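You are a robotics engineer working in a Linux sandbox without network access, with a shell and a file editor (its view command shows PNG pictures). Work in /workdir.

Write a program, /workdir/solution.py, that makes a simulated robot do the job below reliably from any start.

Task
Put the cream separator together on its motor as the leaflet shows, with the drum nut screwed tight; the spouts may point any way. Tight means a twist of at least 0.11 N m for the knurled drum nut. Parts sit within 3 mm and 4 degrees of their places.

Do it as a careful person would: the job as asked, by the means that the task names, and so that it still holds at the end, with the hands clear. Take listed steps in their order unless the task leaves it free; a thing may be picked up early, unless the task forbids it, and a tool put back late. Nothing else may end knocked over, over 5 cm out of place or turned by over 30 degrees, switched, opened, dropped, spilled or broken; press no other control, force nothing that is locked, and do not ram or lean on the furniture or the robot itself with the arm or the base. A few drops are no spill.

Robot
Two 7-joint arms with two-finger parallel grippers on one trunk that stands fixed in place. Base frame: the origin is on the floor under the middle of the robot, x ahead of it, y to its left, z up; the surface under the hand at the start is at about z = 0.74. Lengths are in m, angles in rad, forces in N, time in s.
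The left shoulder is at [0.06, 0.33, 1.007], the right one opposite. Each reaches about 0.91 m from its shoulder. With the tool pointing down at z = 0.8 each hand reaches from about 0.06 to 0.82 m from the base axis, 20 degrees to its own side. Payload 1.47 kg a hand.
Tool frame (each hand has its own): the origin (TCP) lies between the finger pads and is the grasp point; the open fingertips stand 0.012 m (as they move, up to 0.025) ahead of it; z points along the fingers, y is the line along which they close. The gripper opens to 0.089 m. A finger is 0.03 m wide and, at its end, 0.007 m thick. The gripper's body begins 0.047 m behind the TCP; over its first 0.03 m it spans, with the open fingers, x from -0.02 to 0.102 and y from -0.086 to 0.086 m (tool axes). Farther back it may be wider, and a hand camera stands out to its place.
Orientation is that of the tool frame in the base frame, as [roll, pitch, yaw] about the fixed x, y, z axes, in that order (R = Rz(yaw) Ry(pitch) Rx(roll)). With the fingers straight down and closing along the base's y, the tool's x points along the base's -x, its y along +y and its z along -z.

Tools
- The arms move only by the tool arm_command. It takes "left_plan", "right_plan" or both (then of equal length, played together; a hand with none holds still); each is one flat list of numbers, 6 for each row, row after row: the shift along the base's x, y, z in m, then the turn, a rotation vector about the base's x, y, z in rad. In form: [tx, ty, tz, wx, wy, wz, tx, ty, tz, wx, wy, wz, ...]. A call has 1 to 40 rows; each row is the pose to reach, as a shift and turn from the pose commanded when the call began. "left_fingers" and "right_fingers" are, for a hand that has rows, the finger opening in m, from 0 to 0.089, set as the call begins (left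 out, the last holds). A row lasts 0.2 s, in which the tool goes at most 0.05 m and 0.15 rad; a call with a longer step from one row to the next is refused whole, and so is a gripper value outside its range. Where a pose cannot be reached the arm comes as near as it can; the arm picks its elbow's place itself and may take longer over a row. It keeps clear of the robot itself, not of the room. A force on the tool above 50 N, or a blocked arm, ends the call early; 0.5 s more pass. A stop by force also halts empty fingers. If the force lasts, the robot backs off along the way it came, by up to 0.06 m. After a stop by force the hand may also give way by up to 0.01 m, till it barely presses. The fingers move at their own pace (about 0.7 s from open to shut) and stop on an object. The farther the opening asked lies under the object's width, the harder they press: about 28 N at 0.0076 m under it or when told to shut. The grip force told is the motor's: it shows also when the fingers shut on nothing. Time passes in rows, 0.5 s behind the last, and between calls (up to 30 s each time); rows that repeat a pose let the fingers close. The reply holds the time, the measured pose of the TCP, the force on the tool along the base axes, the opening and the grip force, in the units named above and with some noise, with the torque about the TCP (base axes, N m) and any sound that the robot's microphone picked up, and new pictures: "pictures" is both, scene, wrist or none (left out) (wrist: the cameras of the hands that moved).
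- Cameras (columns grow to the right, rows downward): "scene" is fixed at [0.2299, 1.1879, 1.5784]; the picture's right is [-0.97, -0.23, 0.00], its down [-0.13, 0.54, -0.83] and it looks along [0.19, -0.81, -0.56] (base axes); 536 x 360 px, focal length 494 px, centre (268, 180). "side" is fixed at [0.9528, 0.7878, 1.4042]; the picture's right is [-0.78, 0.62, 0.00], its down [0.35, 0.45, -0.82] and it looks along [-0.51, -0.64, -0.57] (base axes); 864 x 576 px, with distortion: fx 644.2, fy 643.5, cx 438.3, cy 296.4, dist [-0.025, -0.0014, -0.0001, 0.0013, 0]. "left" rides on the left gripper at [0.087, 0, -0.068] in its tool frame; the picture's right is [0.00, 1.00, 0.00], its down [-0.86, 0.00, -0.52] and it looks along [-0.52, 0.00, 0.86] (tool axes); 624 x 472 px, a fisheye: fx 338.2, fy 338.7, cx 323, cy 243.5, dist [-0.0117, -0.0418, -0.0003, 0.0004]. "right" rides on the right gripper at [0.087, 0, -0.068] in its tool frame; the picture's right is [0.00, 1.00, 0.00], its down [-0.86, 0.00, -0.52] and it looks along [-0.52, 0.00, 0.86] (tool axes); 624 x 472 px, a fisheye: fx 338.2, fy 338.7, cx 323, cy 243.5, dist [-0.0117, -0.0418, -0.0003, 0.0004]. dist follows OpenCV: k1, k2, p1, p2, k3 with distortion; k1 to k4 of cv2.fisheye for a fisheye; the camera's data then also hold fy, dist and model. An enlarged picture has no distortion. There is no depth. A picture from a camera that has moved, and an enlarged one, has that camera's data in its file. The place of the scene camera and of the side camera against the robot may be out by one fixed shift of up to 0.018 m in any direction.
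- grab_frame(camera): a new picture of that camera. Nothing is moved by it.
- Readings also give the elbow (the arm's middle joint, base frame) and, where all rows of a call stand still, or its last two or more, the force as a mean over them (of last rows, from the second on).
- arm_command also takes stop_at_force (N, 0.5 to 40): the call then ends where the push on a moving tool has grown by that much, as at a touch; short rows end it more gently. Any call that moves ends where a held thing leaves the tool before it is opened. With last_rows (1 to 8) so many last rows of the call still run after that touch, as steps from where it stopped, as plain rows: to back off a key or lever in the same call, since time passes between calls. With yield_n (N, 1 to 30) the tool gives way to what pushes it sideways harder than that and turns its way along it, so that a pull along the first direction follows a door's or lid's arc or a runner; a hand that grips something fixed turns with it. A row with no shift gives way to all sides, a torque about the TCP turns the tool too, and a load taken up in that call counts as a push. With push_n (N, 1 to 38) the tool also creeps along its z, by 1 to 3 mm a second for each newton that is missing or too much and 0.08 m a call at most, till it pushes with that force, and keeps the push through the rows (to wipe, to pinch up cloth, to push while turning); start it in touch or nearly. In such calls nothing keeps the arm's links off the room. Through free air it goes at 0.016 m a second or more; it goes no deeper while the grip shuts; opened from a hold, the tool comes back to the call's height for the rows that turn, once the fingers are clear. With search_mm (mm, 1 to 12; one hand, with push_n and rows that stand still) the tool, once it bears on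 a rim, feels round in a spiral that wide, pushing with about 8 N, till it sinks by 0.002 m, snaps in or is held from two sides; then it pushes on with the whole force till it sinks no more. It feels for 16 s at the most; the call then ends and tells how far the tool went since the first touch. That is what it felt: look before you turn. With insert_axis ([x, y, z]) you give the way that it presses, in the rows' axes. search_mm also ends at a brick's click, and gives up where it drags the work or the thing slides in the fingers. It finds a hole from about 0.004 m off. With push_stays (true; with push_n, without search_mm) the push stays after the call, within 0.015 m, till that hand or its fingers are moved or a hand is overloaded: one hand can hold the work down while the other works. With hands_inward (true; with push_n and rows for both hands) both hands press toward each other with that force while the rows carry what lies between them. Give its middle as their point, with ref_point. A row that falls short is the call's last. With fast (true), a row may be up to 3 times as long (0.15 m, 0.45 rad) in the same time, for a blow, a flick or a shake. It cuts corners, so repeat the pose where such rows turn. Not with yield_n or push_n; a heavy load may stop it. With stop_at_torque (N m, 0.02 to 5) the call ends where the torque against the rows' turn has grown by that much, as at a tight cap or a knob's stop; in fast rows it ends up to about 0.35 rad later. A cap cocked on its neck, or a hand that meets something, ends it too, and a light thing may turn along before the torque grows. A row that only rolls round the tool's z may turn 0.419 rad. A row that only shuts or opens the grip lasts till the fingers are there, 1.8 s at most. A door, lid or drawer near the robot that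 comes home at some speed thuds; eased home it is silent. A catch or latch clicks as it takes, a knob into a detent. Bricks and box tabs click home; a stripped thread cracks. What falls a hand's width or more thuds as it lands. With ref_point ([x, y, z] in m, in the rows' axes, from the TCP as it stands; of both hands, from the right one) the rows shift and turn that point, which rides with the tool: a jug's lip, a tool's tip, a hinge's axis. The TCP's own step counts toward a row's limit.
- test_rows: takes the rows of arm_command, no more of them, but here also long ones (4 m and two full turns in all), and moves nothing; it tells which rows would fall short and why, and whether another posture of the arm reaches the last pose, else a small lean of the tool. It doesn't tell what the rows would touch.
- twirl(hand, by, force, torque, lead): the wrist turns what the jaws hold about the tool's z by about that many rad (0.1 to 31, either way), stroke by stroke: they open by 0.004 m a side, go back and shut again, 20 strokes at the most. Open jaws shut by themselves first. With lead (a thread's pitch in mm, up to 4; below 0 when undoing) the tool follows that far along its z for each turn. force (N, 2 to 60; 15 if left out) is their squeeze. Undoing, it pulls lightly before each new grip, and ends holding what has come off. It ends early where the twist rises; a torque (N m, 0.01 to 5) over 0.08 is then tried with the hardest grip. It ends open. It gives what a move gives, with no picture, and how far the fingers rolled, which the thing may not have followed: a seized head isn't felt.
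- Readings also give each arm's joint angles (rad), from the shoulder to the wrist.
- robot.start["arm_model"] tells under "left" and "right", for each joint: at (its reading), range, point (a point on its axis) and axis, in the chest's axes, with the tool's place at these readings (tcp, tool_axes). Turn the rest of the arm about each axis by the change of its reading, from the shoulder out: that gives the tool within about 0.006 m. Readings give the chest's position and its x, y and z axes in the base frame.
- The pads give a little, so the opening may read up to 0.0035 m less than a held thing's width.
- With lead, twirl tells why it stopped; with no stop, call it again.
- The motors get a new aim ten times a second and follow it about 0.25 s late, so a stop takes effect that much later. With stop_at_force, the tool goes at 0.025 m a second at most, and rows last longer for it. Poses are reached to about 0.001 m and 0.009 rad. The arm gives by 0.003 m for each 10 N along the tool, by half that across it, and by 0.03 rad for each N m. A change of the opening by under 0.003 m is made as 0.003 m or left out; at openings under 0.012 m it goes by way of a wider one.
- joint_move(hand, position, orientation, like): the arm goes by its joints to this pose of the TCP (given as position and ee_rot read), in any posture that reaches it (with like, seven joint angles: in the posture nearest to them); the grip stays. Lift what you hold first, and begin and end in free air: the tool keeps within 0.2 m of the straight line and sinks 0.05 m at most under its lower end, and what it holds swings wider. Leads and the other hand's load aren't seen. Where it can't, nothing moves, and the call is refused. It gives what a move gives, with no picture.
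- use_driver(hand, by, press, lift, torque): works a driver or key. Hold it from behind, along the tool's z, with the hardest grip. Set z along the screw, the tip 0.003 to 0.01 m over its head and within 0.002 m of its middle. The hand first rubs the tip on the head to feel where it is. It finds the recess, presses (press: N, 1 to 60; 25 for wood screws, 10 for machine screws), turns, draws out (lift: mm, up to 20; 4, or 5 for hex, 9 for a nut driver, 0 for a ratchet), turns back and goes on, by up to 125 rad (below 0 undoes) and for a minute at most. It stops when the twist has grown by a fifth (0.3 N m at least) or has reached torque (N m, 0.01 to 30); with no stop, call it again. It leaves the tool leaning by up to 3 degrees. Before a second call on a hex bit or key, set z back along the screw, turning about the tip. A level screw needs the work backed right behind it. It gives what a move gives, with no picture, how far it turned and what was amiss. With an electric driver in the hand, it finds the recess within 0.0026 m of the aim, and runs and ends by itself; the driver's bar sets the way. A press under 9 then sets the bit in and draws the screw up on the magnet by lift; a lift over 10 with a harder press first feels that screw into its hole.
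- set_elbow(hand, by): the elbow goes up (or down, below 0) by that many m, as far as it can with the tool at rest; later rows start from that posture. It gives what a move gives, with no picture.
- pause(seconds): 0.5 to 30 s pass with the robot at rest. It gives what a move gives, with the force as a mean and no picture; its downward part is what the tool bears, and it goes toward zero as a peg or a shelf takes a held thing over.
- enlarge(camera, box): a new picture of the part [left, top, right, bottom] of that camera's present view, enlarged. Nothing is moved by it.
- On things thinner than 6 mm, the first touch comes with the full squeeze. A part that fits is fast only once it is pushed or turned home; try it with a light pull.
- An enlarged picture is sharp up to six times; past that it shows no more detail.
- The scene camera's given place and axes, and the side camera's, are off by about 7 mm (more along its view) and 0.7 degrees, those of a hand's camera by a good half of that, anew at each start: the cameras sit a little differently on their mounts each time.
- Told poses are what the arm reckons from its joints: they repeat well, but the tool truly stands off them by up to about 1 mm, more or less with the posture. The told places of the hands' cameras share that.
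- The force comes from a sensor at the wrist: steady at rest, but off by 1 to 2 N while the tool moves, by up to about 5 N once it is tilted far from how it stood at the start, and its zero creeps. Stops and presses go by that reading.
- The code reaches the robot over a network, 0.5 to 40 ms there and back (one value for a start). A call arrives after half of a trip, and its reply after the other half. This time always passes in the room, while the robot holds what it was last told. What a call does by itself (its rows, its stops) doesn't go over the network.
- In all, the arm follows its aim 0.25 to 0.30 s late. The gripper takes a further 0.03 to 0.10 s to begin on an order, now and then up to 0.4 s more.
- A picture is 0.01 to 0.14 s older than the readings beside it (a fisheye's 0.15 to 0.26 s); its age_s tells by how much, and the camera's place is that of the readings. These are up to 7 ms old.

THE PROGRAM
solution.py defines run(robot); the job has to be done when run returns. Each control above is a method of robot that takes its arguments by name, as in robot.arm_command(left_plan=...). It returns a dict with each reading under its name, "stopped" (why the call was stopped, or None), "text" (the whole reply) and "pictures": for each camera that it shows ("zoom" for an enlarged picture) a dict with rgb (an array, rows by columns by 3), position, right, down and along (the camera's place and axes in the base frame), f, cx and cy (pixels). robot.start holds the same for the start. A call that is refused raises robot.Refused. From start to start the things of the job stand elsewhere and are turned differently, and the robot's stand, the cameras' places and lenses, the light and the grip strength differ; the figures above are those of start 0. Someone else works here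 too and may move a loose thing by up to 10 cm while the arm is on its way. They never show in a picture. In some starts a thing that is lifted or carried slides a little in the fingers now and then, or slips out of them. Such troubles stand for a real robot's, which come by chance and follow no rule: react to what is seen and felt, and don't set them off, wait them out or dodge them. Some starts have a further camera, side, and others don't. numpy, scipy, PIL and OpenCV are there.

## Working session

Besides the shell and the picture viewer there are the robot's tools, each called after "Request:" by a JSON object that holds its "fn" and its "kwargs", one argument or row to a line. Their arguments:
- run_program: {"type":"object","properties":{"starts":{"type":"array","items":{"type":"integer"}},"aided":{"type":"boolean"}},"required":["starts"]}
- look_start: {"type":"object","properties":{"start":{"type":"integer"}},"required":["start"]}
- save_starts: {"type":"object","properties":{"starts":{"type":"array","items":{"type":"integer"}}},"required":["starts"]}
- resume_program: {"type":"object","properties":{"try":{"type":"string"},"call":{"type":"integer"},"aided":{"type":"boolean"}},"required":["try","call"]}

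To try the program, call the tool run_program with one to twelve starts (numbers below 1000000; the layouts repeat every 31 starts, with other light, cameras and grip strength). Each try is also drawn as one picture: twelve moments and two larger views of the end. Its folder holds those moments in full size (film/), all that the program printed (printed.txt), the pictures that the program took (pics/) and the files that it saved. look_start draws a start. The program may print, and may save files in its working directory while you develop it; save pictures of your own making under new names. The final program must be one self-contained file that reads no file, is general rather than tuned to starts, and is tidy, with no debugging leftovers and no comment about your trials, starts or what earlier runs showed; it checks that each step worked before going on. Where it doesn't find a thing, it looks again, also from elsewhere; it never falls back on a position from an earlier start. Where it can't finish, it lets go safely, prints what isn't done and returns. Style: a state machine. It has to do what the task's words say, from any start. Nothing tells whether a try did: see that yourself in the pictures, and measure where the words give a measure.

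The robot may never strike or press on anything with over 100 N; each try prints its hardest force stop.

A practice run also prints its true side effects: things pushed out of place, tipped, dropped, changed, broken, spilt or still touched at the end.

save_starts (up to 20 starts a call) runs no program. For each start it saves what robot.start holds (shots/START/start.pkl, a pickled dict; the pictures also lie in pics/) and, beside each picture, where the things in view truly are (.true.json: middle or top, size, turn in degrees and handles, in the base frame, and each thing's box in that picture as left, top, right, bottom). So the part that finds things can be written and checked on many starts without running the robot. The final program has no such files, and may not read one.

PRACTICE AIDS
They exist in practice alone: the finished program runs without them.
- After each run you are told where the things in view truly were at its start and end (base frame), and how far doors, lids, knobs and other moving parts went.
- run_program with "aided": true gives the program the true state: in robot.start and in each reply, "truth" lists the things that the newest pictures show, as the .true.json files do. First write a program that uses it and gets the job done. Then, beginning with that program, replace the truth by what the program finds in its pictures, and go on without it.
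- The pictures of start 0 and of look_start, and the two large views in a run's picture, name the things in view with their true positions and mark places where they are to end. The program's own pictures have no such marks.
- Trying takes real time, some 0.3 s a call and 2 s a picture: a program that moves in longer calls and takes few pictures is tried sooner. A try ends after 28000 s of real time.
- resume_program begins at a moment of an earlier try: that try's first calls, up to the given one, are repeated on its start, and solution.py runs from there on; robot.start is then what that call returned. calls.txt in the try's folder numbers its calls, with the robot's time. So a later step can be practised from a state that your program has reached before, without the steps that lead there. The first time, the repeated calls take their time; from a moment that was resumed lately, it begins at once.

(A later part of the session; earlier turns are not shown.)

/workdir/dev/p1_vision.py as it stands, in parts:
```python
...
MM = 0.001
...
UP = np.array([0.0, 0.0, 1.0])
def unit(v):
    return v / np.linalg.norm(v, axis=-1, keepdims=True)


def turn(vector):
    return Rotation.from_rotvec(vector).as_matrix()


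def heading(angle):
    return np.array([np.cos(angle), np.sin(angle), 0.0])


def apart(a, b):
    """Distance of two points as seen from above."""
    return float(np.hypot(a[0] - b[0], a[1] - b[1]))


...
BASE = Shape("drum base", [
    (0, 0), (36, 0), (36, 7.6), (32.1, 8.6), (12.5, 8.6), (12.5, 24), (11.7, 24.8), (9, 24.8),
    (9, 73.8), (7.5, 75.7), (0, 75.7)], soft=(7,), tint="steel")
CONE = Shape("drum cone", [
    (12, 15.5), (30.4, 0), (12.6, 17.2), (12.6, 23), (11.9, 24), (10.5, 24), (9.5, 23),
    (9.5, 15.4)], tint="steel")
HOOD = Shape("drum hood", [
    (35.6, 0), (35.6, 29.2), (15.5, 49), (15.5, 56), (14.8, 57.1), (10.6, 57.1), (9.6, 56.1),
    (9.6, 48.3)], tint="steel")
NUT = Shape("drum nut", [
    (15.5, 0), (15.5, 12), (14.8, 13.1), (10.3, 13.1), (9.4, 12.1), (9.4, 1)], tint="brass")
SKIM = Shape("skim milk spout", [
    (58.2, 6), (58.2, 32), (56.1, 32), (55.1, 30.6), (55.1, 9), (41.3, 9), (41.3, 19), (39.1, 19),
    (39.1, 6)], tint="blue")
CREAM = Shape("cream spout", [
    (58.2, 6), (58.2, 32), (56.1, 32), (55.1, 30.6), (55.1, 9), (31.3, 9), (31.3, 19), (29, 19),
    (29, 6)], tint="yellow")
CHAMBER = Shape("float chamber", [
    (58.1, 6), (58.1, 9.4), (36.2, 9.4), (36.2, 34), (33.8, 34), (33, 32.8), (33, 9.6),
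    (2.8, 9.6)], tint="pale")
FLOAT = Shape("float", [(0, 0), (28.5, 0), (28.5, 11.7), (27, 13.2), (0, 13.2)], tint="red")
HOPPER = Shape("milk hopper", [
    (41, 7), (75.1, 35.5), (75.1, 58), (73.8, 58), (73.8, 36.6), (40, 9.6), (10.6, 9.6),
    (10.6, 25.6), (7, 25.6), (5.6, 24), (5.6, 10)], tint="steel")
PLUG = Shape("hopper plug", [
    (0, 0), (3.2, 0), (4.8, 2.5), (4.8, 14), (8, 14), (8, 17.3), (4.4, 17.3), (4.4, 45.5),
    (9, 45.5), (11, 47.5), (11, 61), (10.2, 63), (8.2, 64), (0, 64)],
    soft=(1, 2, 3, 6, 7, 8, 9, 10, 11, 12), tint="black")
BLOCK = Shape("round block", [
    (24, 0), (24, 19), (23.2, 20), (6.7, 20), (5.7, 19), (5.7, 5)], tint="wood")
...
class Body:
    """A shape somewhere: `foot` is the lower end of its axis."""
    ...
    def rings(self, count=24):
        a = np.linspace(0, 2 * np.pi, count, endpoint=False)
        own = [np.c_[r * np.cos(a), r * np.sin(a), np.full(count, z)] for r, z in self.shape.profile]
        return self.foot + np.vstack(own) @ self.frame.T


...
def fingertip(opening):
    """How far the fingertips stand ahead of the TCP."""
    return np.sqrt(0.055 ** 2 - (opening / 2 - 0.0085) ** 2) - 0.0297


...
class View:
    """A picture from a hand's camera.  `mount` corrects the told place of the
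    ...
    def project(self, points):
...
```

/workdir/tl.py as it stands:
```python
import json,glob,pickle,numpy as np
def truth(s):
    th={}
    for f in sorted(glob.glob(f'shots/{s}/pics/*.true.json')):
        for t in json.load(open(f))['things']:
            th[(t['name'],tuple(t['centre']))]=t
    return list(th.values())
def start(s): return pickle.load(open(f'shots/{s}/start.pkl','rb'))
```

```bash
cd /workdir; cat > dev/p2_arm.py <<'EOF'


# ------------------------------------------------------------------ arms

class Trouble(Exception):
    """A step did not go as it should."""


def attitude(phi, lean=0.0):
    """Tool axes with the camera on the side `phi` and the fingers leaning that way."""
    c, s = np.cos(lean), np.sin(lean)
    out = heading(phi)
    return np.c_[c * out + s * UP, -heading(phi + np.pi / 2), s * out - c * UP]


def wrapped(angle):
    return (angle + np.pi) % (2 * np.pi) - np.pi


class Chain:
    """The kinematics of an arm, kept in the posture with the elbow over the
    line from the shoulder to the wrist."""
    FREE = [0, 1, 3, 4, 5, 6]

    def __init__(self, model, chest):
        self.zero, self.points = np.array(model["at"]), np.array(model["point"])
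        self.lines, self.limits = unit(np.array(model["axis"])), np.array(model["range"])
        self.tcp, self.tool = np.array(model["tcp"]), np.array(model["tool_axes"]).T
        self.chest = np.array(chest)
        self.shoulder = self.chest + self.points[0]
        self.cross = np.array([np.cross(np.eye(3), line) for line in self.lines])

    def forward(self, joints):
        """The tool's place and axes, and a point and the direction of each joint's axis."""
        by = (joints - self.zero)[:, None, None]
        turns = np.eye(3) + np.sin(by) * self.cross + (1 - np.cos(by)) * self.cross @ self.cross
        axes, origin, points, lines = np.eye(3), self.chest, [], []
        for rotation, point, line in zip(turns, self.points, self.lines):
            points.append(axes @ point + origin)
            lines.append(axes @ line)
            origin, axes = origin + axes @ (point - rotation @ point), axes @ rotation
        return axes @ self.tcp + origin, axes @ self.tool, np.array(points), np.array(lines)

    def bearing(self, point):
        return np.arctan2(point[1] - self.shoulder[1], point[0] - self.shoulder[0])

    def solve(self, position, axes):
        """Joint angles for a pose, or None."""
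        bearing, sense = self.bearing(position), self.lines[0, 2]
        roll = wrapped(bearing - np.arctan2(axes[0, 1], -axes[1, 1]))
        joints = np.array([sense * bearing, 0.3, 0, 1.7, 0, 1.0, sense * roll])
        for _ in range(14):
            place, tool, points, lines = self.forward(joints)
            error = np.r_[position - place, 0.3 * Rotation.from_matrix(axes @ tool.T).as_rotvec()]
            if np.abs(error).max() < 0.3 * MM:
                inside = (joints > self.limits[:, 0] + 0.15) & (joints < self.limits[:, 1] - 0.15)
                return joints if inside.all() and joints[3] > 0.8 else None
            slopes = np.c_[np.cross(lines, place - points), 0.3 * lines][self.FREE]
            step = np.linalg.solve(slopes @ slopes.T + 1e-4 * np.eye(6), slopes @ error)
            joints[self.FREE] += step * min(1, 0.5 / np.abs(step).max())
        return None


class Link:
    """The robot and its latest readings."""

    def __init__(self, robot):
        self.robot, self.readings = robot, robot.start

    def call(self, control, **arguments):
        try:
            reply = getattr(self.robot, control)(**arguments)
        except self.robot.Refused as refusal:
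            raise Trouble(f"{control} was refused: {refusal}") from None
        self.readings = {**self.readings, **reply}
        return reply


class Arm:
    """One arm with its fingers and its camera."""

    def __init__(self, link, side):
        self.link, self.side = link, side
        start = link.readings
        self.chain = Chain(start["arm_model"][side], start["chest position"])
        self.mount = np.zeros(6)
        self.lens = start["pictures"][side]
        self.lens_pose = self.position, self.axes
        self.settled = True

    def reading(self, name):
        return np.array(self.link.readings[f"{self.side}_{name}"], float)

    @property
    def position(self):
        return self.reading("position")

    @property
    def axes(self):
        return Rotation.from_euler("xyz", self.reading("ee_rot")).as_matrix()

    @property
    def opening(self):
        return float(self.reading("opening"))

    @property
    def joints(self):
        return self.reading("joint angles")

    def jump(self, position, axes, joints):
        """Goes through free air by the joints.  Returns why it stopped, or None."""
        self.settled = False
        angles = Rotation.from_matrix(axes).as_euler("xyz")
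        return self.link.call("joint_move", hand=self.side, position=position.tolist(),
                              orientation=angles.tolist(), like=joints.tolist())["stopped"]

    def rows(self, rows, **options):
        self.settled = False
        options[f"{self.side}_plan"] = np.ravel(rows).astype(float).tolist()
        return self.link.call("arm_command", **options)["stopped"]

    def slide(self, position, axes=None, step=0.03, **options):
        """Goes in a straight line.  Returns why it stopped, or None."""
        twist = np.zeros(3) if axes is None else Rotation.from_matrix(axes @ self.axes.T).as_rotvec()
        shift = position - self.position
        count = int(np.ceil(max(np.linalg.norm(shift) / step, np.linalg.norm(twist) / 0.12, 1)))
        count = min(count, 40)
        return self.rows(np.outer(np.arange(1, count + 1) / count, np.r_[shift, twist]), **options)

    def fingers(self, opening):
        self.rows(np.zeros(6), **{f"{self.side}_fingers": float(np.clip(opening, 0, 0.089))})

    def settle(self):
        if not self.settled:
            self.link.call("pause", seconds=0.5)
            self.settled = True

    def told_lens(self, position, axes):
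        """The camera's data for a pose of the tool."""
        rotation = axes @ self.lens_pose[1].T
        lens = {**self.lens, **{k: rotation @ self.lens[k] for k in ("right", "down", "along")}}
        lens["position"] = position + rotation @ (self.lens["position"] - self.lens_pose[0])
        return lens

    def view(self, picture):
        return View(picture, (self.position, self.axes), self.opening, self.mount)

    def look(self):
        """The whole picture of the hand's camera."""
        self.settle()
        return self.view(self.link.call("grab_frame", camera=self.side)["pictures"][self.side])

    def zoom(self, points):
        """An enlarged picture that shows these points."""
        self.settle()
        whole = self.view(self.told_lens(self.position, self.axes))
        pixels = np.clip(whole.project(points), 0, whole.size)
        middle, half = (pixels.min(0) + pixels.max(0)) / 2, max(np.ptp(pixels, axis=0).max() / 2 + 6, 45)
        half = min(half, whole.size.min() / 2)
        middle = np.clip(middle, half, whole.size - half)
        box = np.r_[middle - half, middle + half].astype(int).tolist()
        return self.view(self.link.call("enlarge", camera=self.side, box=box)["pictures"]["zoom"])
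EOF
cat > dev/e4.py <<'EOF'


import pickle
NAMES={'drum base':BASE,'drum cone':CONE,'drum hood':HOOD,'skim milk spout':SKIM,'cream spout':CREAM,'float chamber':CHAMBER,'float':FLOAT,'milk hopper':HOPPER,'hopper plug':PLUG,'knurled drum nut':NUT,'round block':BLOCK}
def tbodies(T):
    o=[]
    for t in T:
        if t['name'] not in NAMES: continue
        c=np.array(t['centre'][:2]); b=Body(NAMES[t['name']],[0,0,t['foot_top_z'][0]])
        if 'spout' in t['name']:
            a=np.radians(t['yaw']); c=c-np.array([np.cos(a),np.sin(a)])*(t['size'][0]-0.117)/2; b.pipe=a
        b.foot[:2]=c; o.append(b)
    return o
def run(robot):
    np.set_printoptions(precision=4,suppress=True,linewidth=200)
    L=Link(robot); A={h:Arm(L,h) for h in ('left','right')}; T=tbodies(robot.start['truth']); log=[]
    blk=[b for b in T if b.shape is BLOCK][0]; M=np.r_[blk.foot[:2]-[0.1,-0.155],0]
    def go(a,p,R):
        q=a.chain.solve(np.array(p),R); s=a.jump(np.array(p),R,q)
        if s: print('STOP',s)
    def shot(a,b,tag):
        v=a.zoom(b.rings()); log.append(dict(tag=tag,hand=a.side,pic=v.picture,p=a.position,R=a.axes,opening=a.opening,foot=b.foot,name=b.shape.name))
        print('   truth',tag,[(t['centre'],t['foot_top_z'],t['tilt'],t['yaw']) for t in L.readings['truth'] if NAMES.get(t['name']) is b.shape])
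    park={'left':[0.42,0.38,1.08],'right':[0.42,-0.33,1.08]}
    for h in A: go(A[h],park[h],attitude(0))
    # shape, width, pre-open, tip height, side offset, seat z, start of guard
    steps=[(BASE,18,45,48,0,803,30),(CONE,25.2,45,17.5,0,812.5,8),(CONE,25.2,45,17.5,0,821,8),(CONE,25.2,45,17.5,0,830,8),(HOOD,31,50,49.5,0,812,8),(NUT,31,50,3,0,869,16),
      (SKIM,3,14,14,56.6,828,12),(CREAM,3,14,14,56.6,854,12),(CHAMBER,72.4,89,15,0,880,12),(FLOAT,57,75,7,0,907,4),(HOPPER,21.2,40,12.5,0,907,12),(PLUG,22,40,50,0,919,18)]
    try:
      for sh,w,pre,tip,side,seat,guard in steps:
        b=[x for x in T if x.shape is sh][0]; T.remove(b); w*=MM
        a=A['left' if b.foot[1]>M[1] else 'right']; ph=a.chain.bearing(b.foot); ph2=a.chain.bearing(M)
        if sh is PLUG: ph=ph2=-1.3
        for lean in (0,0.1,0.2,0.3,0.4):
            R=attitude(ph,lean); R2=attitude(ph2,lean)
            off=np.array([0,side*MM,0]); 
            def tcp(foot,R): return foot+UP*(tip*MM+0.013*np.sin(lean))-R[:,2]*fingertip(w)+R@off
            if side and np.dot(R@off,heading(b.pipe))>0: off=-off
            p=tcp(b.foot,R); p2=tcp(M+UP*seat*MM,R2); top=p2+UP*0.085
            if all(a.chain.solve(x,r) is not None for x,r in ((p,R),(p2,R2),(top,R2),(np.r_[p[:2],top[2]],R))): break
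        print('==',sh.name,a.side,'lean',lean,p,p2)
        a.fingers(pre*MM); go(a,np.r_[p[:2],top[2]],R); a.slide(p+UP*0.05); shot(a,b,'hover')
        print(' down',a.slide(p,stop_at_force=4),(a.position-p)*1000)
        a.fingers(0); print(' grip',a.opening,a.reading('grip_force'),a.reading('force'),L.readings['time'])
        held=(b.foot-a.position)@a.axes
        print(' up',a.slide(np.r_[p[:2],top[2]]),a.opening,a.reading('force'))
        hb=lambda: Body(sh,a.position+a.axes@held)
        go(a,top,R2); a.slide(top); shot(a,hb(),'carried')
        print(' near',a.slide(p2+UP*guard*MM,stop_at_force=6),(a.position-p2)*1000,a.reading('force'))
        print(' seat',a.slide(p2-UP*(0.006 if sh is not FLOAT else 0.002),step=0.001,stop_at_force=4),(a.position-p2)*1000,a.reading('force'),a.reading('moment'),L.readings['text'][-200:]); x=hb(); shot(a,x,'seated')
        if sh is NUT:
            for k in range(3):
                r=L.call('twirl',hand=a.side,by=6.0,force=15,torque=0.2,lead=2.0); print(r['text']); print((a.position-p2)*1000); shot(a,x,'twirled'); 
                print([(t['name'],t['yaw']) for t in L.readings['truth']])
        a.fingers(pre*MM); a.slide(np.r_[a.position[:2],max(top[2]-0.03,a.position[2]+0.05)]); shot(a,x,'released')
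        a.slide(top); go(a,park[a.side],attitude(0))
    finally:
      pickle.dump(log,open('log.pkl','wb'))
EOF
cat dev/p1_vision.py dev/p2_arm.py dev/e4.py > solution.py; python3 -c "
import solution as S, numpy as np, time
from tl import *
st=start(0)
for h in ('left','right'):
    c=S.Chain(st['arm_model'][h],st['chest position']); print(c.forward(np.array(st[h+'_joint angles']))[0],st[h+'_position'])
    t=time.time(); print(c.solve(np.array([0.585,0.025,0.9]),S.attitude(0.2,0.2)),time.time()-t)
print(S.attitude(0.3,0.2), S.turn(0.3*S.UP)@S.turn([0,-0.2,0])@np.diag([1,-1,-1.]))
"
```

```text
[0.36314971 0.14218772 1.11304001] [0.3637, 0.1428, 1.1135]
[ 0.56743007  0.41781224  0.          1.72798144 -0.18348495  0.85897599
  0.87801239] 0.0010595321655273438
[ 0.4271759  -0.17771409  1.07256964] [0.4274, -0.1777, 1.0725]
[ 0.61711264  0.48007021  0.          1.64462807 -0.10887668  0.83654233
  0.48297567] 0.0005910396575927734
[[ 0.93629336  0.29552021  0.18979606]
 [ 0.28962948 -0.95533649  0.0587108 ]
 [ 0.19866933 -0.         -0.98006658]] [[ 0.93629336  0.29552021  0.18979606]
 [ 0.28962948 -0.95533649  0.0587108 ]
 [ 0.19866933  0.         -0.98006658]]
```

Request:
{"fn": "run_program", "kwargs": {
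  "starts": [0],
  "aided": true
}}

```text
start 0: the program crashed; ended at 433 s after 258 calls; force stops 0; side effects: separator plug is still touched; picture: runs/007_start0/film.png
truly, at the start (base frame, m): drum base middle [0.727, -0.027, 0.778], turned -53.0 degrees; drum cone middle [0.448, 0.264, 0.752], turned -35.0 degrees; drum cone middle [0.461, 0.111, 0.752], turned 16.0 degrees; drum cone middle [0.401, 0.467, 0.752], turned 80.0 degrees; drum hood middle [0.706, 0.204, 0.768], turned 34.0 degrees; skim milk spout middle [0.594, 0.455, 0.756], turned 10.0 degrees; cream spout middle [0.475, -0.152, 0.756], turned 159.0 degrees; float chamber middle [0.441, -0.344, 0.757], turned -83.0 degrees; float middle [0.775, -0.245, 0.746], turned -176.0 degrees; milk hopper middle [0.639, -0.35, 0.769], turned -85.0 degrees; hopper plug middle [0.609, -0.179, 0.772], turned -76.0 degrees; knurled drum nut middle [0.544, 0.17, 0.746], turned 122.0 degrees; round block middle [0.685, -0.13, 0.75], turned -90.0 degrees
truly, at the end (base frame, m): drum base middle [0.777, -0.052, 0.778], turned -50.0 degrees; drum cone middle [0.586, 0.027, 0.812], turned -58.0 degrees; drum cone middle [0.586, 0.027, 0.822], turned 11.0 degrees; drum cone middle [0.586, 0.027, 0.832], turned 29.0 degrees; drum hood middle [0.586, 0.027, 0.829], turned 12.0 degrees; skim milk spout middle [0.613, 0.006, 0.842], turned -33.0 degrees; cream spout middle [0.562, 0.027, 0.868], turned 171.0 degrees; float chamber middle [0.585, 0.024, 0.895], turned -46.0 degrees; float middle [0.783, -0.257, 0.746], turned -176.0 degrees; milk hopper middle [0.586, 0.024, 0.935], turned -49.0 degrees; hopper plug middle [0.609, -0.177, 1.035], turned -76.0 degrees; knurled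 drum nut middle [0.584, 0.026, 0.864], turned 163.0 degrees; round block middle [0.685, -0.13, 0.75], turned -90.0 degrees; separator leaflet middle [0.939, -0.035, 0.873], turned -93.0 degrees
ured one 0.0 [-0.1  0.   0.2]
   truth carried [([0.783, -0.257, 0.746], [0.74, 0.753], 0, -176.0)]
 near None [ 0.2722 -0.0357  3.6853] [0.2 0.1 0.4]
 seat None [ 0.1722  0.1643 -1.6147] [0.1 0.2 0.4] [-0.04  0.02  0.  ] elbow: [0.1849, -0.2471, 1.2639]
right joints allow a turn about the tool's z of: [3.665, -3.665]
chest position: [-0.0001, -0.0, 1.007]
chest axes: [[1.0, 0.0, 0.0], [0.0, 1.0, 0.0], [0.0, 0.0, 1.0]]
   truth seated [([0.783, -0.257, 0.746], [0.74, 0.753], 0, -176.0)]
   truth released [([0.783, -0.257, 0.746], [0.74, 0.753], 0, -176.0)]
== milk hopper right lean 0 [ 0.639  -0.35    0.7778] [0.585  0.025  0.9448]
   truth hover [([0.639, -0.35, 0.769], [0.74, 0.798], 0, -85.0)]
 down None [0.     0.3    0.1401]
 grip 0.0216 27.7 [0.3 0.2 0.2] 397.9
 up None 0.0216 [ 0.4  0.  -1.9]
   truth carried [([0.586, 0.023, 1.02], [0.991, 1.05], 0, -49.0)]
 near None [ 0.1    -0.8    12.0401] [ 0.2  0.1 -1.4]
 seat stopped in row 18 (right hand): the force on the tool changed by as much as was asked; the commanded pose now lies on the row's line, as far along as the tool got [ 0.8     0.4    -0.8599] [0.5 0.2 0.6] [-0.06  0.02  0.01] 0], [0.0, 1.0, 0.0], [0.0, 0.0, 1.0]]
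stopped in row 18 (right hand): the force on the tool changed by as much as was asked; the commanded pose now lies on the row's line, as far along as the tool got
   truth seated [([0.586, 0.024, 0.935], [0.906, 0.964], 0, -49.0)]
   truth released [([0.586, 0.024, 0.935], [0.906, 0.964], 0, -49.0)]
== hopper plug right lean 0.4 [ 0.6064 -0.1695  0.8183] [0.5824 0.0345 0.9973]
   truth hover [([0.609, -0.179, 0.772], [0.74, 0.804], 0, -76.0)]
 down None [-0.0704 -0.7719  0.0871]
 grip 0.0212 27.3 [ 0.1 -0.3  0.6] 430.6
 up None 0.0212 [ 0.5 -0.1 -0.4]
Traceback (most recent call last):
  File "solution.py", line 662, in run
    go(a,top,R2); a.slide(top); shot(a,hb(),'carried')
    ~~^^^^^^^^^^
  File "solution.py", line 633, in go
    q=a.chain.solve(np.array(p),R); s=a.jump(np.array(p),R,q)
                                      ~~~~~~^^^^^^^^^^^^^^^^^
  File "solution.py", line 567, in jump
    orientation=angles.tolist(), like=joints.tolist())["stopped"]
                                      ^^^^^^^^^^^^^
AttributeError: 'NoneType' object has no attribute 'tolist'
```

```bash
cd /workdir; cut -c1-420 runs/007_start0/printed.txt | grep -v '^chest\|^right joints\|^left joints' | head -170
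```

```text
== drum base right lean 0.2 [ 0.7224 -0.0291  0.8154] [0.5808 0.0222 0.8784]
   truth hover [([0.777, -0.052, 0.778], [0.74, 0.815], 0, -50.0)]
 down None [ 0.176  -0.4216  0.4238]
 grip 0.0 20.8 [ 0.1 -0.1  0.2] 16.6
 up None 0.0 [0.2 0.  0.2]
   truth carried [([0.777, -0.052, 0.778], [0.74, 0.815], 0, -50.0)]
 near None [-0.0364  0.3149 29.3238] [0.1 0.1 0. ]
 seat None [-0.3364  0.3149 -5.4762] [ 0.2  0.1 -0.1] [-0.01  0.03  0.01] ght_elbow: [0.215, -0.23, 1.241]
   truth seated [([0.777, -0.052, 0.778], [0.74, 0.815], 0, -50.0)]
   truth released [([0.777, -0.052, 0.778], [0.74, 0.815], 0, -50.0)]
== drum cone left lean 0 [0.448  0.264  0.7826] [0.585  0.025  0.8551]
   truth hover [([0.448, 0.264, 0.752], [0.74, 0.764], 0, -35.0), ([0.461, 0.111, 0.752], [0.74, 0.764], 0, 16.0), ([0.401, 0.467, 0.752], [0.74, 0.764], 0, 80.0)]
 down None [0.3   0.2   0.153]
 grip 0.0256 27.9 [0.  0.3 0. ] 48.6
 up None 0.0256 [ 0.1  0.1 -0.4]
   truth carried [([0.585, 0.027, 0.909], [0.897, 0.921], 0, -56.0), ([0.461, 0.111, 0.752], [0.74, 0.764], 0, 16.0), ([0.401, 0.467, 0.752], [0.74, 0.764], 0, 80.0)]
 near None [0.2   0.    7.653] [-0.2  0.4  0.2]
 seat None [ 0.1    0.3   -5.447] [-0.1  0.3  0. ] [-0.05 -0.02  0.  ] _elbow: [-0.0062, -0.3299, 1.297]
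   truth seated [([0.585, 0.026, 0.819], [0.807, 0.831], 0, -56.0), ([0.461, 0.111, 0.752], [0.74, 0.764], 0, 16.0), ([0.401, 0.467, 0.752], [0.74, 0.764], 0, 80.0)]
   truth released [([0.586, 0.026, 0.812], [0.8, 0.825], 0, -58.0), ([0.461, 0.111, 0.752], [0.74, 0.764], 0, 16.0), ([0.401, 0.467, 0.752], [0.74, 0.764], 0, 80.0)]
== drum cone left lean 0 [0.461  0.111  0.7826] [0.585  0.025  0.8636]
   truth hover [([0.586, 0.026, 0.812], [0.8, 0.825], 0, -58.0), ([0.461, 0.111, 0.752], [0.74, 0.764], 0, 16.0), ([0.401, 0.467, 0.752], [0.74, 0.764], 0, 80.0)]
 down None [-0.1    0.2   -0.147]
 grip 0.0256 28.4 [-0.2  0.2  0.1] 77.0
 up None 0.0256 [ 0.1  0.2 -0.1]
   truth carried [([0.586, 0.026, 0.812], [0.8, 0.825], 0, -58.0), ([0.587, 0.025, 0.918], [0.906, 0.931], 0, 14.0), ([0.401, 0.467, 0.752], [0.74, 0.764], 0, 80.0)]
 near None [ 0.3   -0.1    8.053] [ 0.   0.2 -0.2]
 seat None [-0.1    0.1   -6.547] [-0.2  0.3 -0.2] [-0.04 -0.03  0.01] _elbow: [-0.0062, -0.3299, 1.297]
   truth seated [([0.586, 0.026, 0.812], [0.8, 0.825], 0, -58.0), ([0.586, 0.025, 0.827], [0.815, 0.839], 0, 14.0), ([0.401, 0.467, 0.752], [0.74, 0.764], 0, 80.0)]
   truth released [([0.586, 0.026, 0.812], [0.8, 0.825], 0, -58.0), ([0.586, 0.026, 0.822], [0.81, 0.835], 0, 10.0), ([0.401, 0.467, 0.752], [0.74, 0.764], 0, 80.0)]
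== drum cone left lean 0 [0.401  0.467  0.7826] [0.585  0.025  0.8726]
   truth hover [([0.586, 0.026, 0.812], [0.8, 0.825], 0, -58.0), ([0.586, 0.026, 0.822], [0.81, 0.835], 0, 10.0), ([0.401, 0.467, 0.752], [0.74, 0.764], 0, 80.0)]
 down None [ 1.    -0.5   -0.547]
 grip 0.026 27.9 [-0.3  0.3  0.1] 105.2
 up None 0.026 [-0.2  0.3  0.2]
   truth carried [([0.586, 0.026, 0.812], [0.8, 0.825], 0, -58.0), ([0.586, 0.026, 0.822], [0.81, 0.835], 0, 10.0), ([0.585, 0.025, 0.928], [0.915, 0.94], 0, 28.0)]
 near None [ 0.1   -0.5    7.753] [-0.1  0.4 -0.4]
 seat None [-0.    -0.1   -6.247] [ 0.   0.1 -0.2] [-0.02 -0.01  0.01] _elbow: [-0.0062, -0.3299, 1.297]
   truth seated [([0.586, 0.026, 0.812], [0.8, 0.825], 0, -58.0), ([0.586, 0.026, 0.822], [0.81, 0.835], 0, 10.0), ([0.585, 0.026, 0.837], [0.824, 0.849], 0, 28.0)]
   truth released [([0.586, 0.026, 0.812], [0.8, 0.825], 0, -58.0), ([0.586, 0.026, 0.822], [0.81, 0.835], 0, 10.0), ([0.586, 0.026, 0.832], [0.82, 0.845], 0, 29.0)]
== drum hood left lean 0 [0.706  0.204  0.8144] [0.585  0.025  0.8864]
   truth hover [([0.706, 0.204, 0.768], [0.74, 0.797], 0, 34.0)]
 down None [ 0.2    -0.5    -0.5527]
 grip 0.0304 28.2 [-0.1  0.4 -0.2] 135.9
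 up None 0.0304 [ 0.1  0.5 -0.4]
   truth carried [([0.586, 0.026, 0.925], [0.897, 0.954], 0, 15.0)]
 near None [-0.1     0.      8.0473] [ 0.1  0.4 -0.6]
 seat None [ 0.2    -0.8    -5.6527] [ 0.2  0.4 -0.4] [-0.05  0.02  0.01] _elbow: [-0.0062, -0.3299, 1.297]
   truth seated [([0.586, 0.025, 0.836], [0.807, 0.865], 0, 15.0)]
   truth released [([0.586, 0.027, 0.829], [0.8, 0.857], 0, 12.0)]
== drum nut left lean 0 [0.544  0.17   0.7679] [0.585  0.025  0.8969]
   truth hover [([0.544, 0.17, 0.746], [0.74, 0.753], 0, 122.0)]
 down None [0.8    0.4    0.5473]
 grip 0.0304 27.4 [-0.1  0.2  0.1] 164.3
 up None 0.0304 [ 0.   0.3 -0.5]
   truth carried [([0.585, 0.026, 0.96], [0.953, 0.967], 0, 113.0)]
 near None [-0.3    -0.5    15.9473] [ 0.   0.1 -0.3]
 seat None [-0.2     0.6    -5.9527] [-0.1  0.  -0.6] [ 0.01 -0.02  0.02] _elbow: [-0.0062, -0.3299, 1.297]
   truth seated [([0.585, 0.026, 0.869], [0.862, 0.876], 0, 113.0)]
time: 198.8
left_position: [0.5836, 0.0243, 0.8888]
left_ee_rot: [-3.14, 0.007, 2.896]
left_force: [0.1, 0.2, 0.0]
left_mean force: [0.08, 0.35, -0.04]
left_moment: [-0.02, 0.01, 0.0]
left_opening: 0.0456
left_grip_force: 0.0
left_joint angles: [0.089, 0.595, 0.569, 1.546, -0.347, 1.096, -2.651]
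left_elbow: [0.258, 0.284, 1.2251]
right_position: [0.4201, -0.33, 1.08]
right_ee_rot: [-3.138, 0.0, 0.003]
right_force: [-0.1, 0.1, 0.2]
right_mean force: [-0.15, 0.09, 0.2]
right_moment: [0.0, -0.02, 0.0]
right_opening: 0.0448
right_grip_force: 0.2
right_joint angles: [0.002, -0.401, -0.003, 2.11, 0.003, 1.431, -0.005]
right_elbow: [-0.0062, -0.3299, 1.297]
fingers rolled: 6.004
strokes: 3
[-1.4    -0.7    -8.0527]
   truth twirled [([0.583, 0.025, 0.864], [0.857, 0.87], 0, 130.0)]
[('drum base', -50.0), ('drum cone', -58.0), ('drum cone', 11.0), ('drum cone', 29.0), ('drum hood', 12.0), ('skim milk spout', 10.0), ('cream spout', 159.0), ('float chamber', -83.0), ('float', -176.0), ('milk hopper', -85.0), ('hopper plug', -76.0), ('knurled drum nut', 130.0), ('round block', -90.0), ('separator leaflet', -93.0)]
time: 227.4
left_position: [0.5862, 0.0252, 0.8893]
left_ee_rot: [-3.138, 0.009, -3.112]
left_force: [0.1, 0.1, 0.0]
left_mean force: [0.0, 0.13, -0.04]
left_moment: [0.0, 0.0, 0.01]
left_opening: 0.0456
left_grip_force: 0.0
left_joint angles: [0.093, 0.597, 0.56, 1.541, -0.346, 1.094, -2.381]
left_elbow: [0.2579, 0.2839, 1.2241]
right_position: [0.4201, -0.33, 1.08]
right_ee_rot: [-3.138, 0.0, 0.003]
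right_force: [0.0, 0.2, 0.1]
right_mean force: [-0.1, 0.1, 0.11]
right_moment: [-0.02, 0.01, 0.0]
right_opening: 0.0448
right_grip_force: 0.0
right_joint angles: [0.002, -0.401, -0.003, 2.11, 0.003, 1.431, -0.005]
right_elbow: [-0.0062, -0.3299, 1.297]
fingers rolled: 6.004
strokes: 3
[ 1.2     0.2    -7.5527]
   truth twirled [([0.584, 0.026, 0.864], [0.857, 0.87], 0, 146.0)]
[('drum base', -50.0), ('drum cone', -58.0), ('drum cone', 11.0), ('drum cone', 29.0), ('drum hood', 12.0), ('skim milk spout', 10.0), ('cream spout', 159.0), ('float chamber', -83.0), ('float', -176.0), ('milk hopper', -85.0), ('hopper plug', -76.0), ('knurled drum nut', 146.0), ('round block', -90.0), ('separator leaflet', -93.0)]
time: 255.3
left_position: [0.5861, 0.0263, 0.8897]
left_ee_rot: [-3.135, 0.007, -2.822]
left_force: [0.1, 0.3, 0.2]
left_mean force: [0.07, 0.28, 0.27]
left_moment: [-0.03, 0.01, 0.01]
left_opening: 0.0456
left_grip_force: 0.0
left_joint angles: [0.108, 0.586, 0.534, 1.546, -0.325, 1.089, -2.103]
left_elbow: [0.256, 0.2821, 1.2259]
right_position: [0.4201, -0.33, 1.08]
right_ee_rot: [-3.138, 0.0, 0.003]
right_force: [0.1, 0.0, 0.1]
right_mean force: [0.06, 0.03, 0.06]
right_moment: [-0.01, 0.01, 0.0]
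right_opening: 0.0448
right_grip_force: 0.0
right_joint angles: [0.002, -0.401, -0.003, 2.11, 0.003, 1.431, -0.005]
right_elbow: [-0.0062, -0.3299, 1.297]
fingers rolled: 6.004
strokes: 3
[ 1.1     1.3    -7.1527]
   truth twirled [([0.584, 0.026, 0.864], [0.857, 0.87], 0, 163.0)]
[('drum base', -50.0), ('drum cone', -58.0), ('drum cone', 11.0), ('drum cone', 29.0), ('drum hood', 12.0), ('skim milk spout', 10.0), ('cream spout', 159.0), ('float chamber', -83.0), ('float', -176.0), ('milk hopper', -85.0), ('hopper plug', -76.0), ('knurled drum nut', 163.0), ('round block', -90.0), ('separator leaflet', -93.0)]
   truth released [([0.584, 0.026, 0.864], [0.857, 0.87], 0, 163.0)]
== skim milk spout left lean 0 [0.5479 0.5042 0.7789] [0.6134 0.0739 0.8669]
   truth hover [([0.594, 0.455, 0.756], [0.74, 0.772], 0, 10.0)]
 down None [ 0.1874  0.4532 -0.5527]
 grip 0.0052 26.4 [0.3 0.3 0.1] 272.2
 up None 0.0052 [ 0.2  0.5 -0.7]
   truth carried [([0.616, 0.009, 0.929], [0.913, 0.946], 0, -34.0)]
 near None [-0.4281 -0.2429 11.5473] [ 0.   0.1 -0.8]
 seat stopped in row 18 (left hand): the force on the tool changed by as much as was asked; the commanded pose now lies on the row's line, as far along as the tool got [-0.6281 -0.3429 -2.1527] [-0.6 -0.3  0.4] [-0.03  0.04 -0.01] .0], [0.0, 1.0, 0.0], [0.0, 0.0, 1.0]]
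stopped in row 18 (left hand): the force on the tool changed by as much as was asked; the commanded pose now lies on the row's line, as far along as the tool got
   truth seated [([0.614, 0.007, 0.842], [0.826, 0.858], 0, -34.0)]
   truth released [([0.613, 0.006, 0.842], [0.826, 0.858], 0, -34.0)]
== cream spout right lean 0 [ 0.5178 -0.2134  0.7789] [ 0.6167 -0.0219  0.8929]
   truth hover [([0.475, -0.152, 0.756], [0.74, 0.772], 0, 159.0)]
 down None [ 0.3574  0.2825 -0.0527]
 grip 0.0052 27.2 [ 0.1 -0.2  0.4] 302.0
 up None 0.0052 [ 0.1 -0.2 -0.8]
   truth carried [([0.562, 0.028, 0.954], [0.938, 0.97], 0, 171.0)]
 near None [-0.1004  0.0897 11.6473] [ 0.1 -0.1 -0.6]
 seat stopped in row 18 (right hand): the force on the tool changed by as much as was asked; the commanded pose now lies on the row's line, as far along as the tool got [ 0.0996  0.0897 -1.8527] [0.2 0.2 0.8] [-0.03  0.04 -0.02] 0], [0.0, 1.0, 0.0], [0.0, 0.0, 1.0]]
stopped in row 18 (right hand): the force on the tool changed by as much as was asked; the commanded pose now lies on the row's line, as far along as the tool got
   truth seated [([0.562, 0.027, 0.868], [0.852, 0.884], 0, 171.0)]
   truth released [([0.562, 0.027, 0.868], [0.852, 0.884], 0, 171.0)]
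== float chamber right lean 0 [ 0.441  -0.344   0.7728] [0.585  0.025  0.9128]
   truth hover [([0.441, -0.344, 0.757], [0.74, 0.774], 0, -83.0)]
 down None [-0.1     0.8    -0.5154]
 grip 0.0724 27.6 [-0.1 -0.2  0.7] 336.1
 up None 0.0724 [ 0.2 -0.1 -0.8]
   truth carried [([0.586, 0.025, 0.982], [0.965, 1.0], 0, -46.0)]
 near None [-0.3    -0.3    11.4846] [ 0.  -0.2 -0.6]
 seat stopped in row 18 (right hand): the force on the tool changed by as much as was asked; the commanded pose now lies on the row's line, as far along as the tool got [ 0.2     0.     -2.0154] [ 0.2 -0.1  0.4] [ 0.03 -0.05  0.  ] 0], [0.0, 1.0, 0.0], [0.0, 0.0, 1.0]]
stopped in row 18 (right hand): the force on the tool changed by as much as was asked; the commanded pose now lies on the row's line, as far along as the tool got
   truth seated [([0.586, 0.024, 0.895], [0.878, 0.912], 0, -46.0)]
   truth released [([0.586, 0.024, 0.895], [0.878, 0.912], 0, -46.0)]
== float right lean 0.3 [ 0.7687 -0.2458  0.7714] [0.5797 0.0214 0.9384]
   truth hover [([0.775, -0.245, 0.746], [0.74, 0.753], 0, -176.0)]
 down None [-0.4805 -0.3488  0.1853]
 grip 0.0 21.9 [-1.5  1.8 10.6] 371.0
 up stopped in row 3 (right hand): the held thing left the tool; the commanded pose is now the measured one 0.0 [-0.1  0.   0.2]
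```

View /workdir/runs/007_start0/film.png

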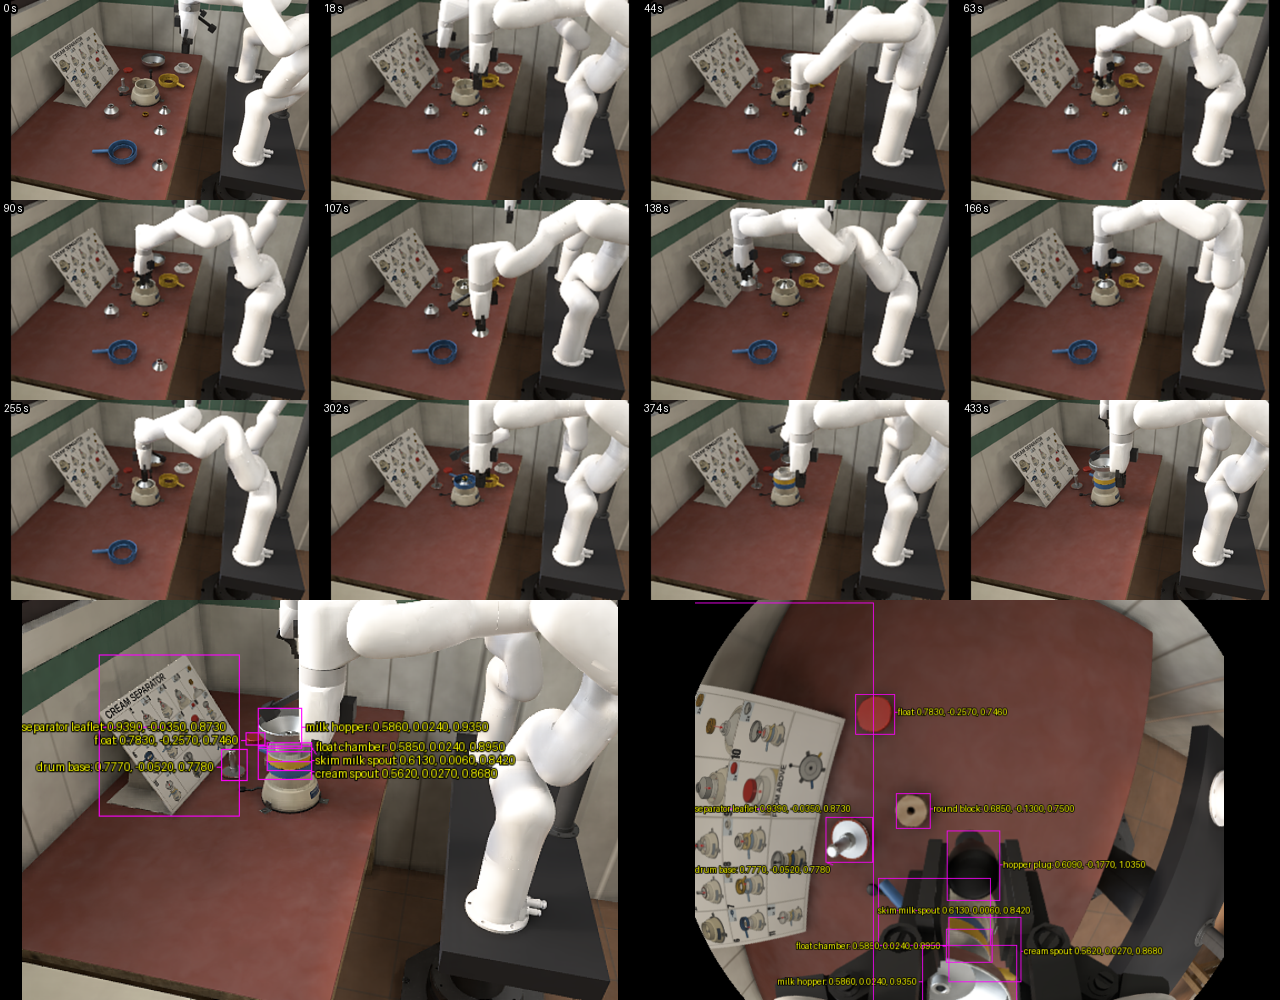

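```bash
cd /workdir; python3 - <<'EOF'
s=open('dev/e4.py').read()
old=s[s.index("        b=[x for x in T if x.shape is sh][0]"):s.index("        print(' down'")]
new='''        w*=MM; b=[x for x in T if x.shape is sh][0]; T.remove(b)
        while True:
          a=A['left' if b.foot[1]>M[1] else 'right']; ph=a.chain.bearing(b.foot); ph2=a.chain.bearing(M)
          if sh is PLUG: ph=-1.3
          for lean in (0,0.1,0.2,0.3,0.4):
            R=attitude(ph,lean); R2=attitude(ph2,lean)
            off=np.array([(0.008 if lean and sh is FLOAT else 0),side*MM,0]); 
            def tcp(foot,R): return foot+UP*(tip*MM+(0.013 if sh is not FLOAT else 0)*np.sin(lean))-R[:,2]*fingertip(w)+R@off
            if side and np.dot(R@off,heading(b.pipe))>0: off=-off
            p=tcp(b.foot,R); p2=tcp(M+UP*seat*MM,R2); top=p2+UP*(0.085 if seat<870 else 0.05)
            if all(a.chain.solve(x,r) is not None for x,r in ((p,R),(p2,R2),(top,R2),(np.r_[p[:2],top[2]],R))): break
          print('==',sh.name,a.side,'lean',lean,p,p2)
          a.fingers(pre*MM); go(a,np.r_[p[:2],top[2]],R); a.slide(p+UP*0.05); shot(a,b,'hover')
          n=min([x for x in tbodies(L.readings['truth']) if x.shape is sh],key=lambda x:apart(x.foot,b.foot))
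          if apart(n.foot,b.foot)<0.002: break
          b=n; a.slide(np.r_[p[:2],top[2]])
'''
s=s.replace(old,new)
s=s.replace("(FLOAT,57,75,7,0,907,4)","(FLOAT,57,75,5,0,908,6)").replace("(SKIM,3,14,14,56.6,828,12),(CREAM,3,14,14,56.6,854,12),(CHAMBER,72.4,89,15,0,880,12)","(SKIM,3,14,14,56.6,826,12),(CREAM,3,14,14,56.6,852,12),(CHAMBER,72.4,89,15,0,878,12)")
s=s.replace("L.readings['text'][-200:]","''").replace("print(r['text']);","print([l for l in r['text'].split('\\n') if not l.startswith(('right','chest'))]);")
s=s.replace("p2-UP*(0.006 if","p2-UP*(0.010 if")
open('dev/e4.py','w').write(s)
EOF
cat dev/p1_vision.py dev/p2_arm.py dev/e4.py > solution.py; python3 -c "import solution"
```

```text
(no output)
```

Request:
{"fn": "run_program", "kwargs": {
  "starts": [0],
  "aided": true
}}

```text
start 0: the program ran to its end; ended at 435 s after 272 calls; force stops 0; side effects: none; picture: runs/008_start0/film.png
truly, at the start (base frame, m): drum base middle [0.727, -0.027, 0.778], turned -53.0 degrees; drum cone middle [0.448, 0.264, 0.752], turned -35.0 degrees; drum cone middle [0.461, 0.111, 0.752], turned 16.0 degrees; drum cone middle [0.401, 0.467, 0.752], turned 80.0 degrees; drum hood middle [0.706, 0.204, 0.768], turned 34.0 degrees; skim milk spout middle [0.594, 0.455, 0.756], turned 10.0 degrees; cream spout middle [0.475, -0.152, 0.756], turned 159.0 degrees; float chamber middle [0.441, -0.344, 0.757], turned -83.0 degrees; float middle [0.775, -0.245, 0.746], turned -176.0 degrees; milk hopper middle [0.639, -0.35, 0.769], turned -85.0 degrees; hopper plug middle [0.609, -0.179, 0.772], turned -76.0 degrees; knurled drum nut middle [0.544, 0.17, 0.746], turned 122.0 degrees; round block middle [0.685, -0.13, 0.75], turned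 -90.0 degrees
truly, at the end (base frame, m): drum base middle [0.585, 0.026, 0.842], turned 70.0 degrees; drum cone middle [0.585, 0.026, 0.826], turned 59.0 degrees; drum cone middle [0.585, 0.026, 0.836], turned 129.0 degrees; drum cone middle [0.584, 0.025, 0.846], turned 145.0 degrees; drum hood middle [0.584, 0.026, 0.84], turned 130.0 degrees; skim milk spout middle [0.613, 0.006, 0.842], turned -34.0 degrees; cream spout middle [0.561, 0.026, 0.868], turned 172.0 degrees; float chamber middle [0.586, 0.024, 0.901], turned -46.0 degrees; float middle [0.585, 0.023, 0.9], turned -149.0 degrees; milk hopper middle [0.585, 0.024, 0.941], turned -49.0 degrees; hopper plug middle [0.585, 0.023, 0.966], turned 32.0 degrees; knurled drum nut middle [0.585, 0.026, 0.883], turned 162.0 degrees
the commanded pose now lies on the row's line, as far along as the tool got [ 0.3    -0.6     5.1846] [-0.1 -0.5  0.6] [0.03 0.01 0.  ] 
   truth seated [([0.586, 0.024, 0.901], [0.883, 0.918], 0, -46.0)]
   truth released [([0.586, 0.024, 0.901], [0.884, 0.918], 0, -46.0)]
== float right lean 0.2 [ 0.7785 -0.2446  0.7677] [0.588  0.027  0.9357]
   truth hover [([0.775, -0.245, 0.746], [0.74, 0.753], 0, -176.0)]
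 down None [ 0.4627 -0.2205 -0.1948]
 grip 0.0568 27.5 [ 0.  -0.1  0.1] 360.7
 up None 0.0568 [ 0.1  0.1 -0.6]
   truth carried [([0.584, 0.025, 0.965], [0.958, 0.971], 0, -149.0)]
 near None [-0.2511 -0.2951  6.8052] [ 0.4 -0.5  1.2]
 seat stopped in row 5 (right hand): the force on the tool changed by as much as was asked; the commanded pose now lies on the row's line, as far along as the tool got [-0.2511  0.2049  6.6052] [ 0.  -0.3  1.3] [0.   0.07 0.  ] 
   truth seated [([0.585, 0.023, 0.921], [0.915, 0.928], 0, -149.0)]
   truth released [([0.585, 0.023, 0.9], [0.894, 0.907], 0, -149.0)]
== milk hopper right lean 0 [ 0.639  -0.35    0.7778] [0.585  0.025  0.9448]
   truth hover [([0.639, -0.35, 0.769], [0.74, 0.798], 0, -85.0)]
 down None [-0.2    -0.3    -0.2599]
 grip 0.0216 28.1 [0.4 0.5 0.3] 388.2
 up None 0.0216 [ 0.2  0.  -1.9]
   truth carried [([0.585, 0.022, 0.986], [0.956, 1.015], 0, -49.0)]
 near None [-0.4     0.5    12.5401] [ 0.3 -0.1 -1.3]
 seat stopped in row 11 (right hand): the force on the tool changed by as much as was asked; the commanded pose now lies on the row's line, as far along as the tool got [0.6    0.1    4.7401] [0.  0.  0.6] [-0.02 -0.02  0.  ] 
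   truth seated [([0.585, 0.024, 0.941], [0.911, 0.97], 0, -49.0)]
   truth released [([0.585, 0.024, 0.941], [0.912, 0.97], 0, -49.0)]
== hopper plug right lean 0 [ 0.609  -0.179   0.8152] [0.585  0.025  0.9942]
   truth hover [([0.609, -0.179, 0.772], [0.74, 0.804], 0, -76.0)]
 down None [-0.7    -0.4    -0.5432]
 grip 0.0216 27.9 [ 0.4 -0.1  0.5] 417.1
 up None 0.0216 [ 0.2 -0.2 -0.5]
   truth carried [([0.584, 0.025, 1.001], [0.969, 1.034], 2, 32.0)]
 near None [ 0.2    -0.3    18.5568] [ 0.3  0.  -0.1]
 seat stopped in row 8 (right hand): the force on the tool changed by as much as was asked; the commanded pose now lies on the row's line, as far along as the tool got [ 0.6    -0.6    14.5568] [ 0.4 -0.4  0.5] [-0.02  0.    0.  ] 
   truth seated [([0.585, 0.024, 0.966], [0.933, 0.998], 2, 32.0)]
   truth released [([0.585, 0.023, 0.966], [0.933, 0.998], 2, 32.0)]
```

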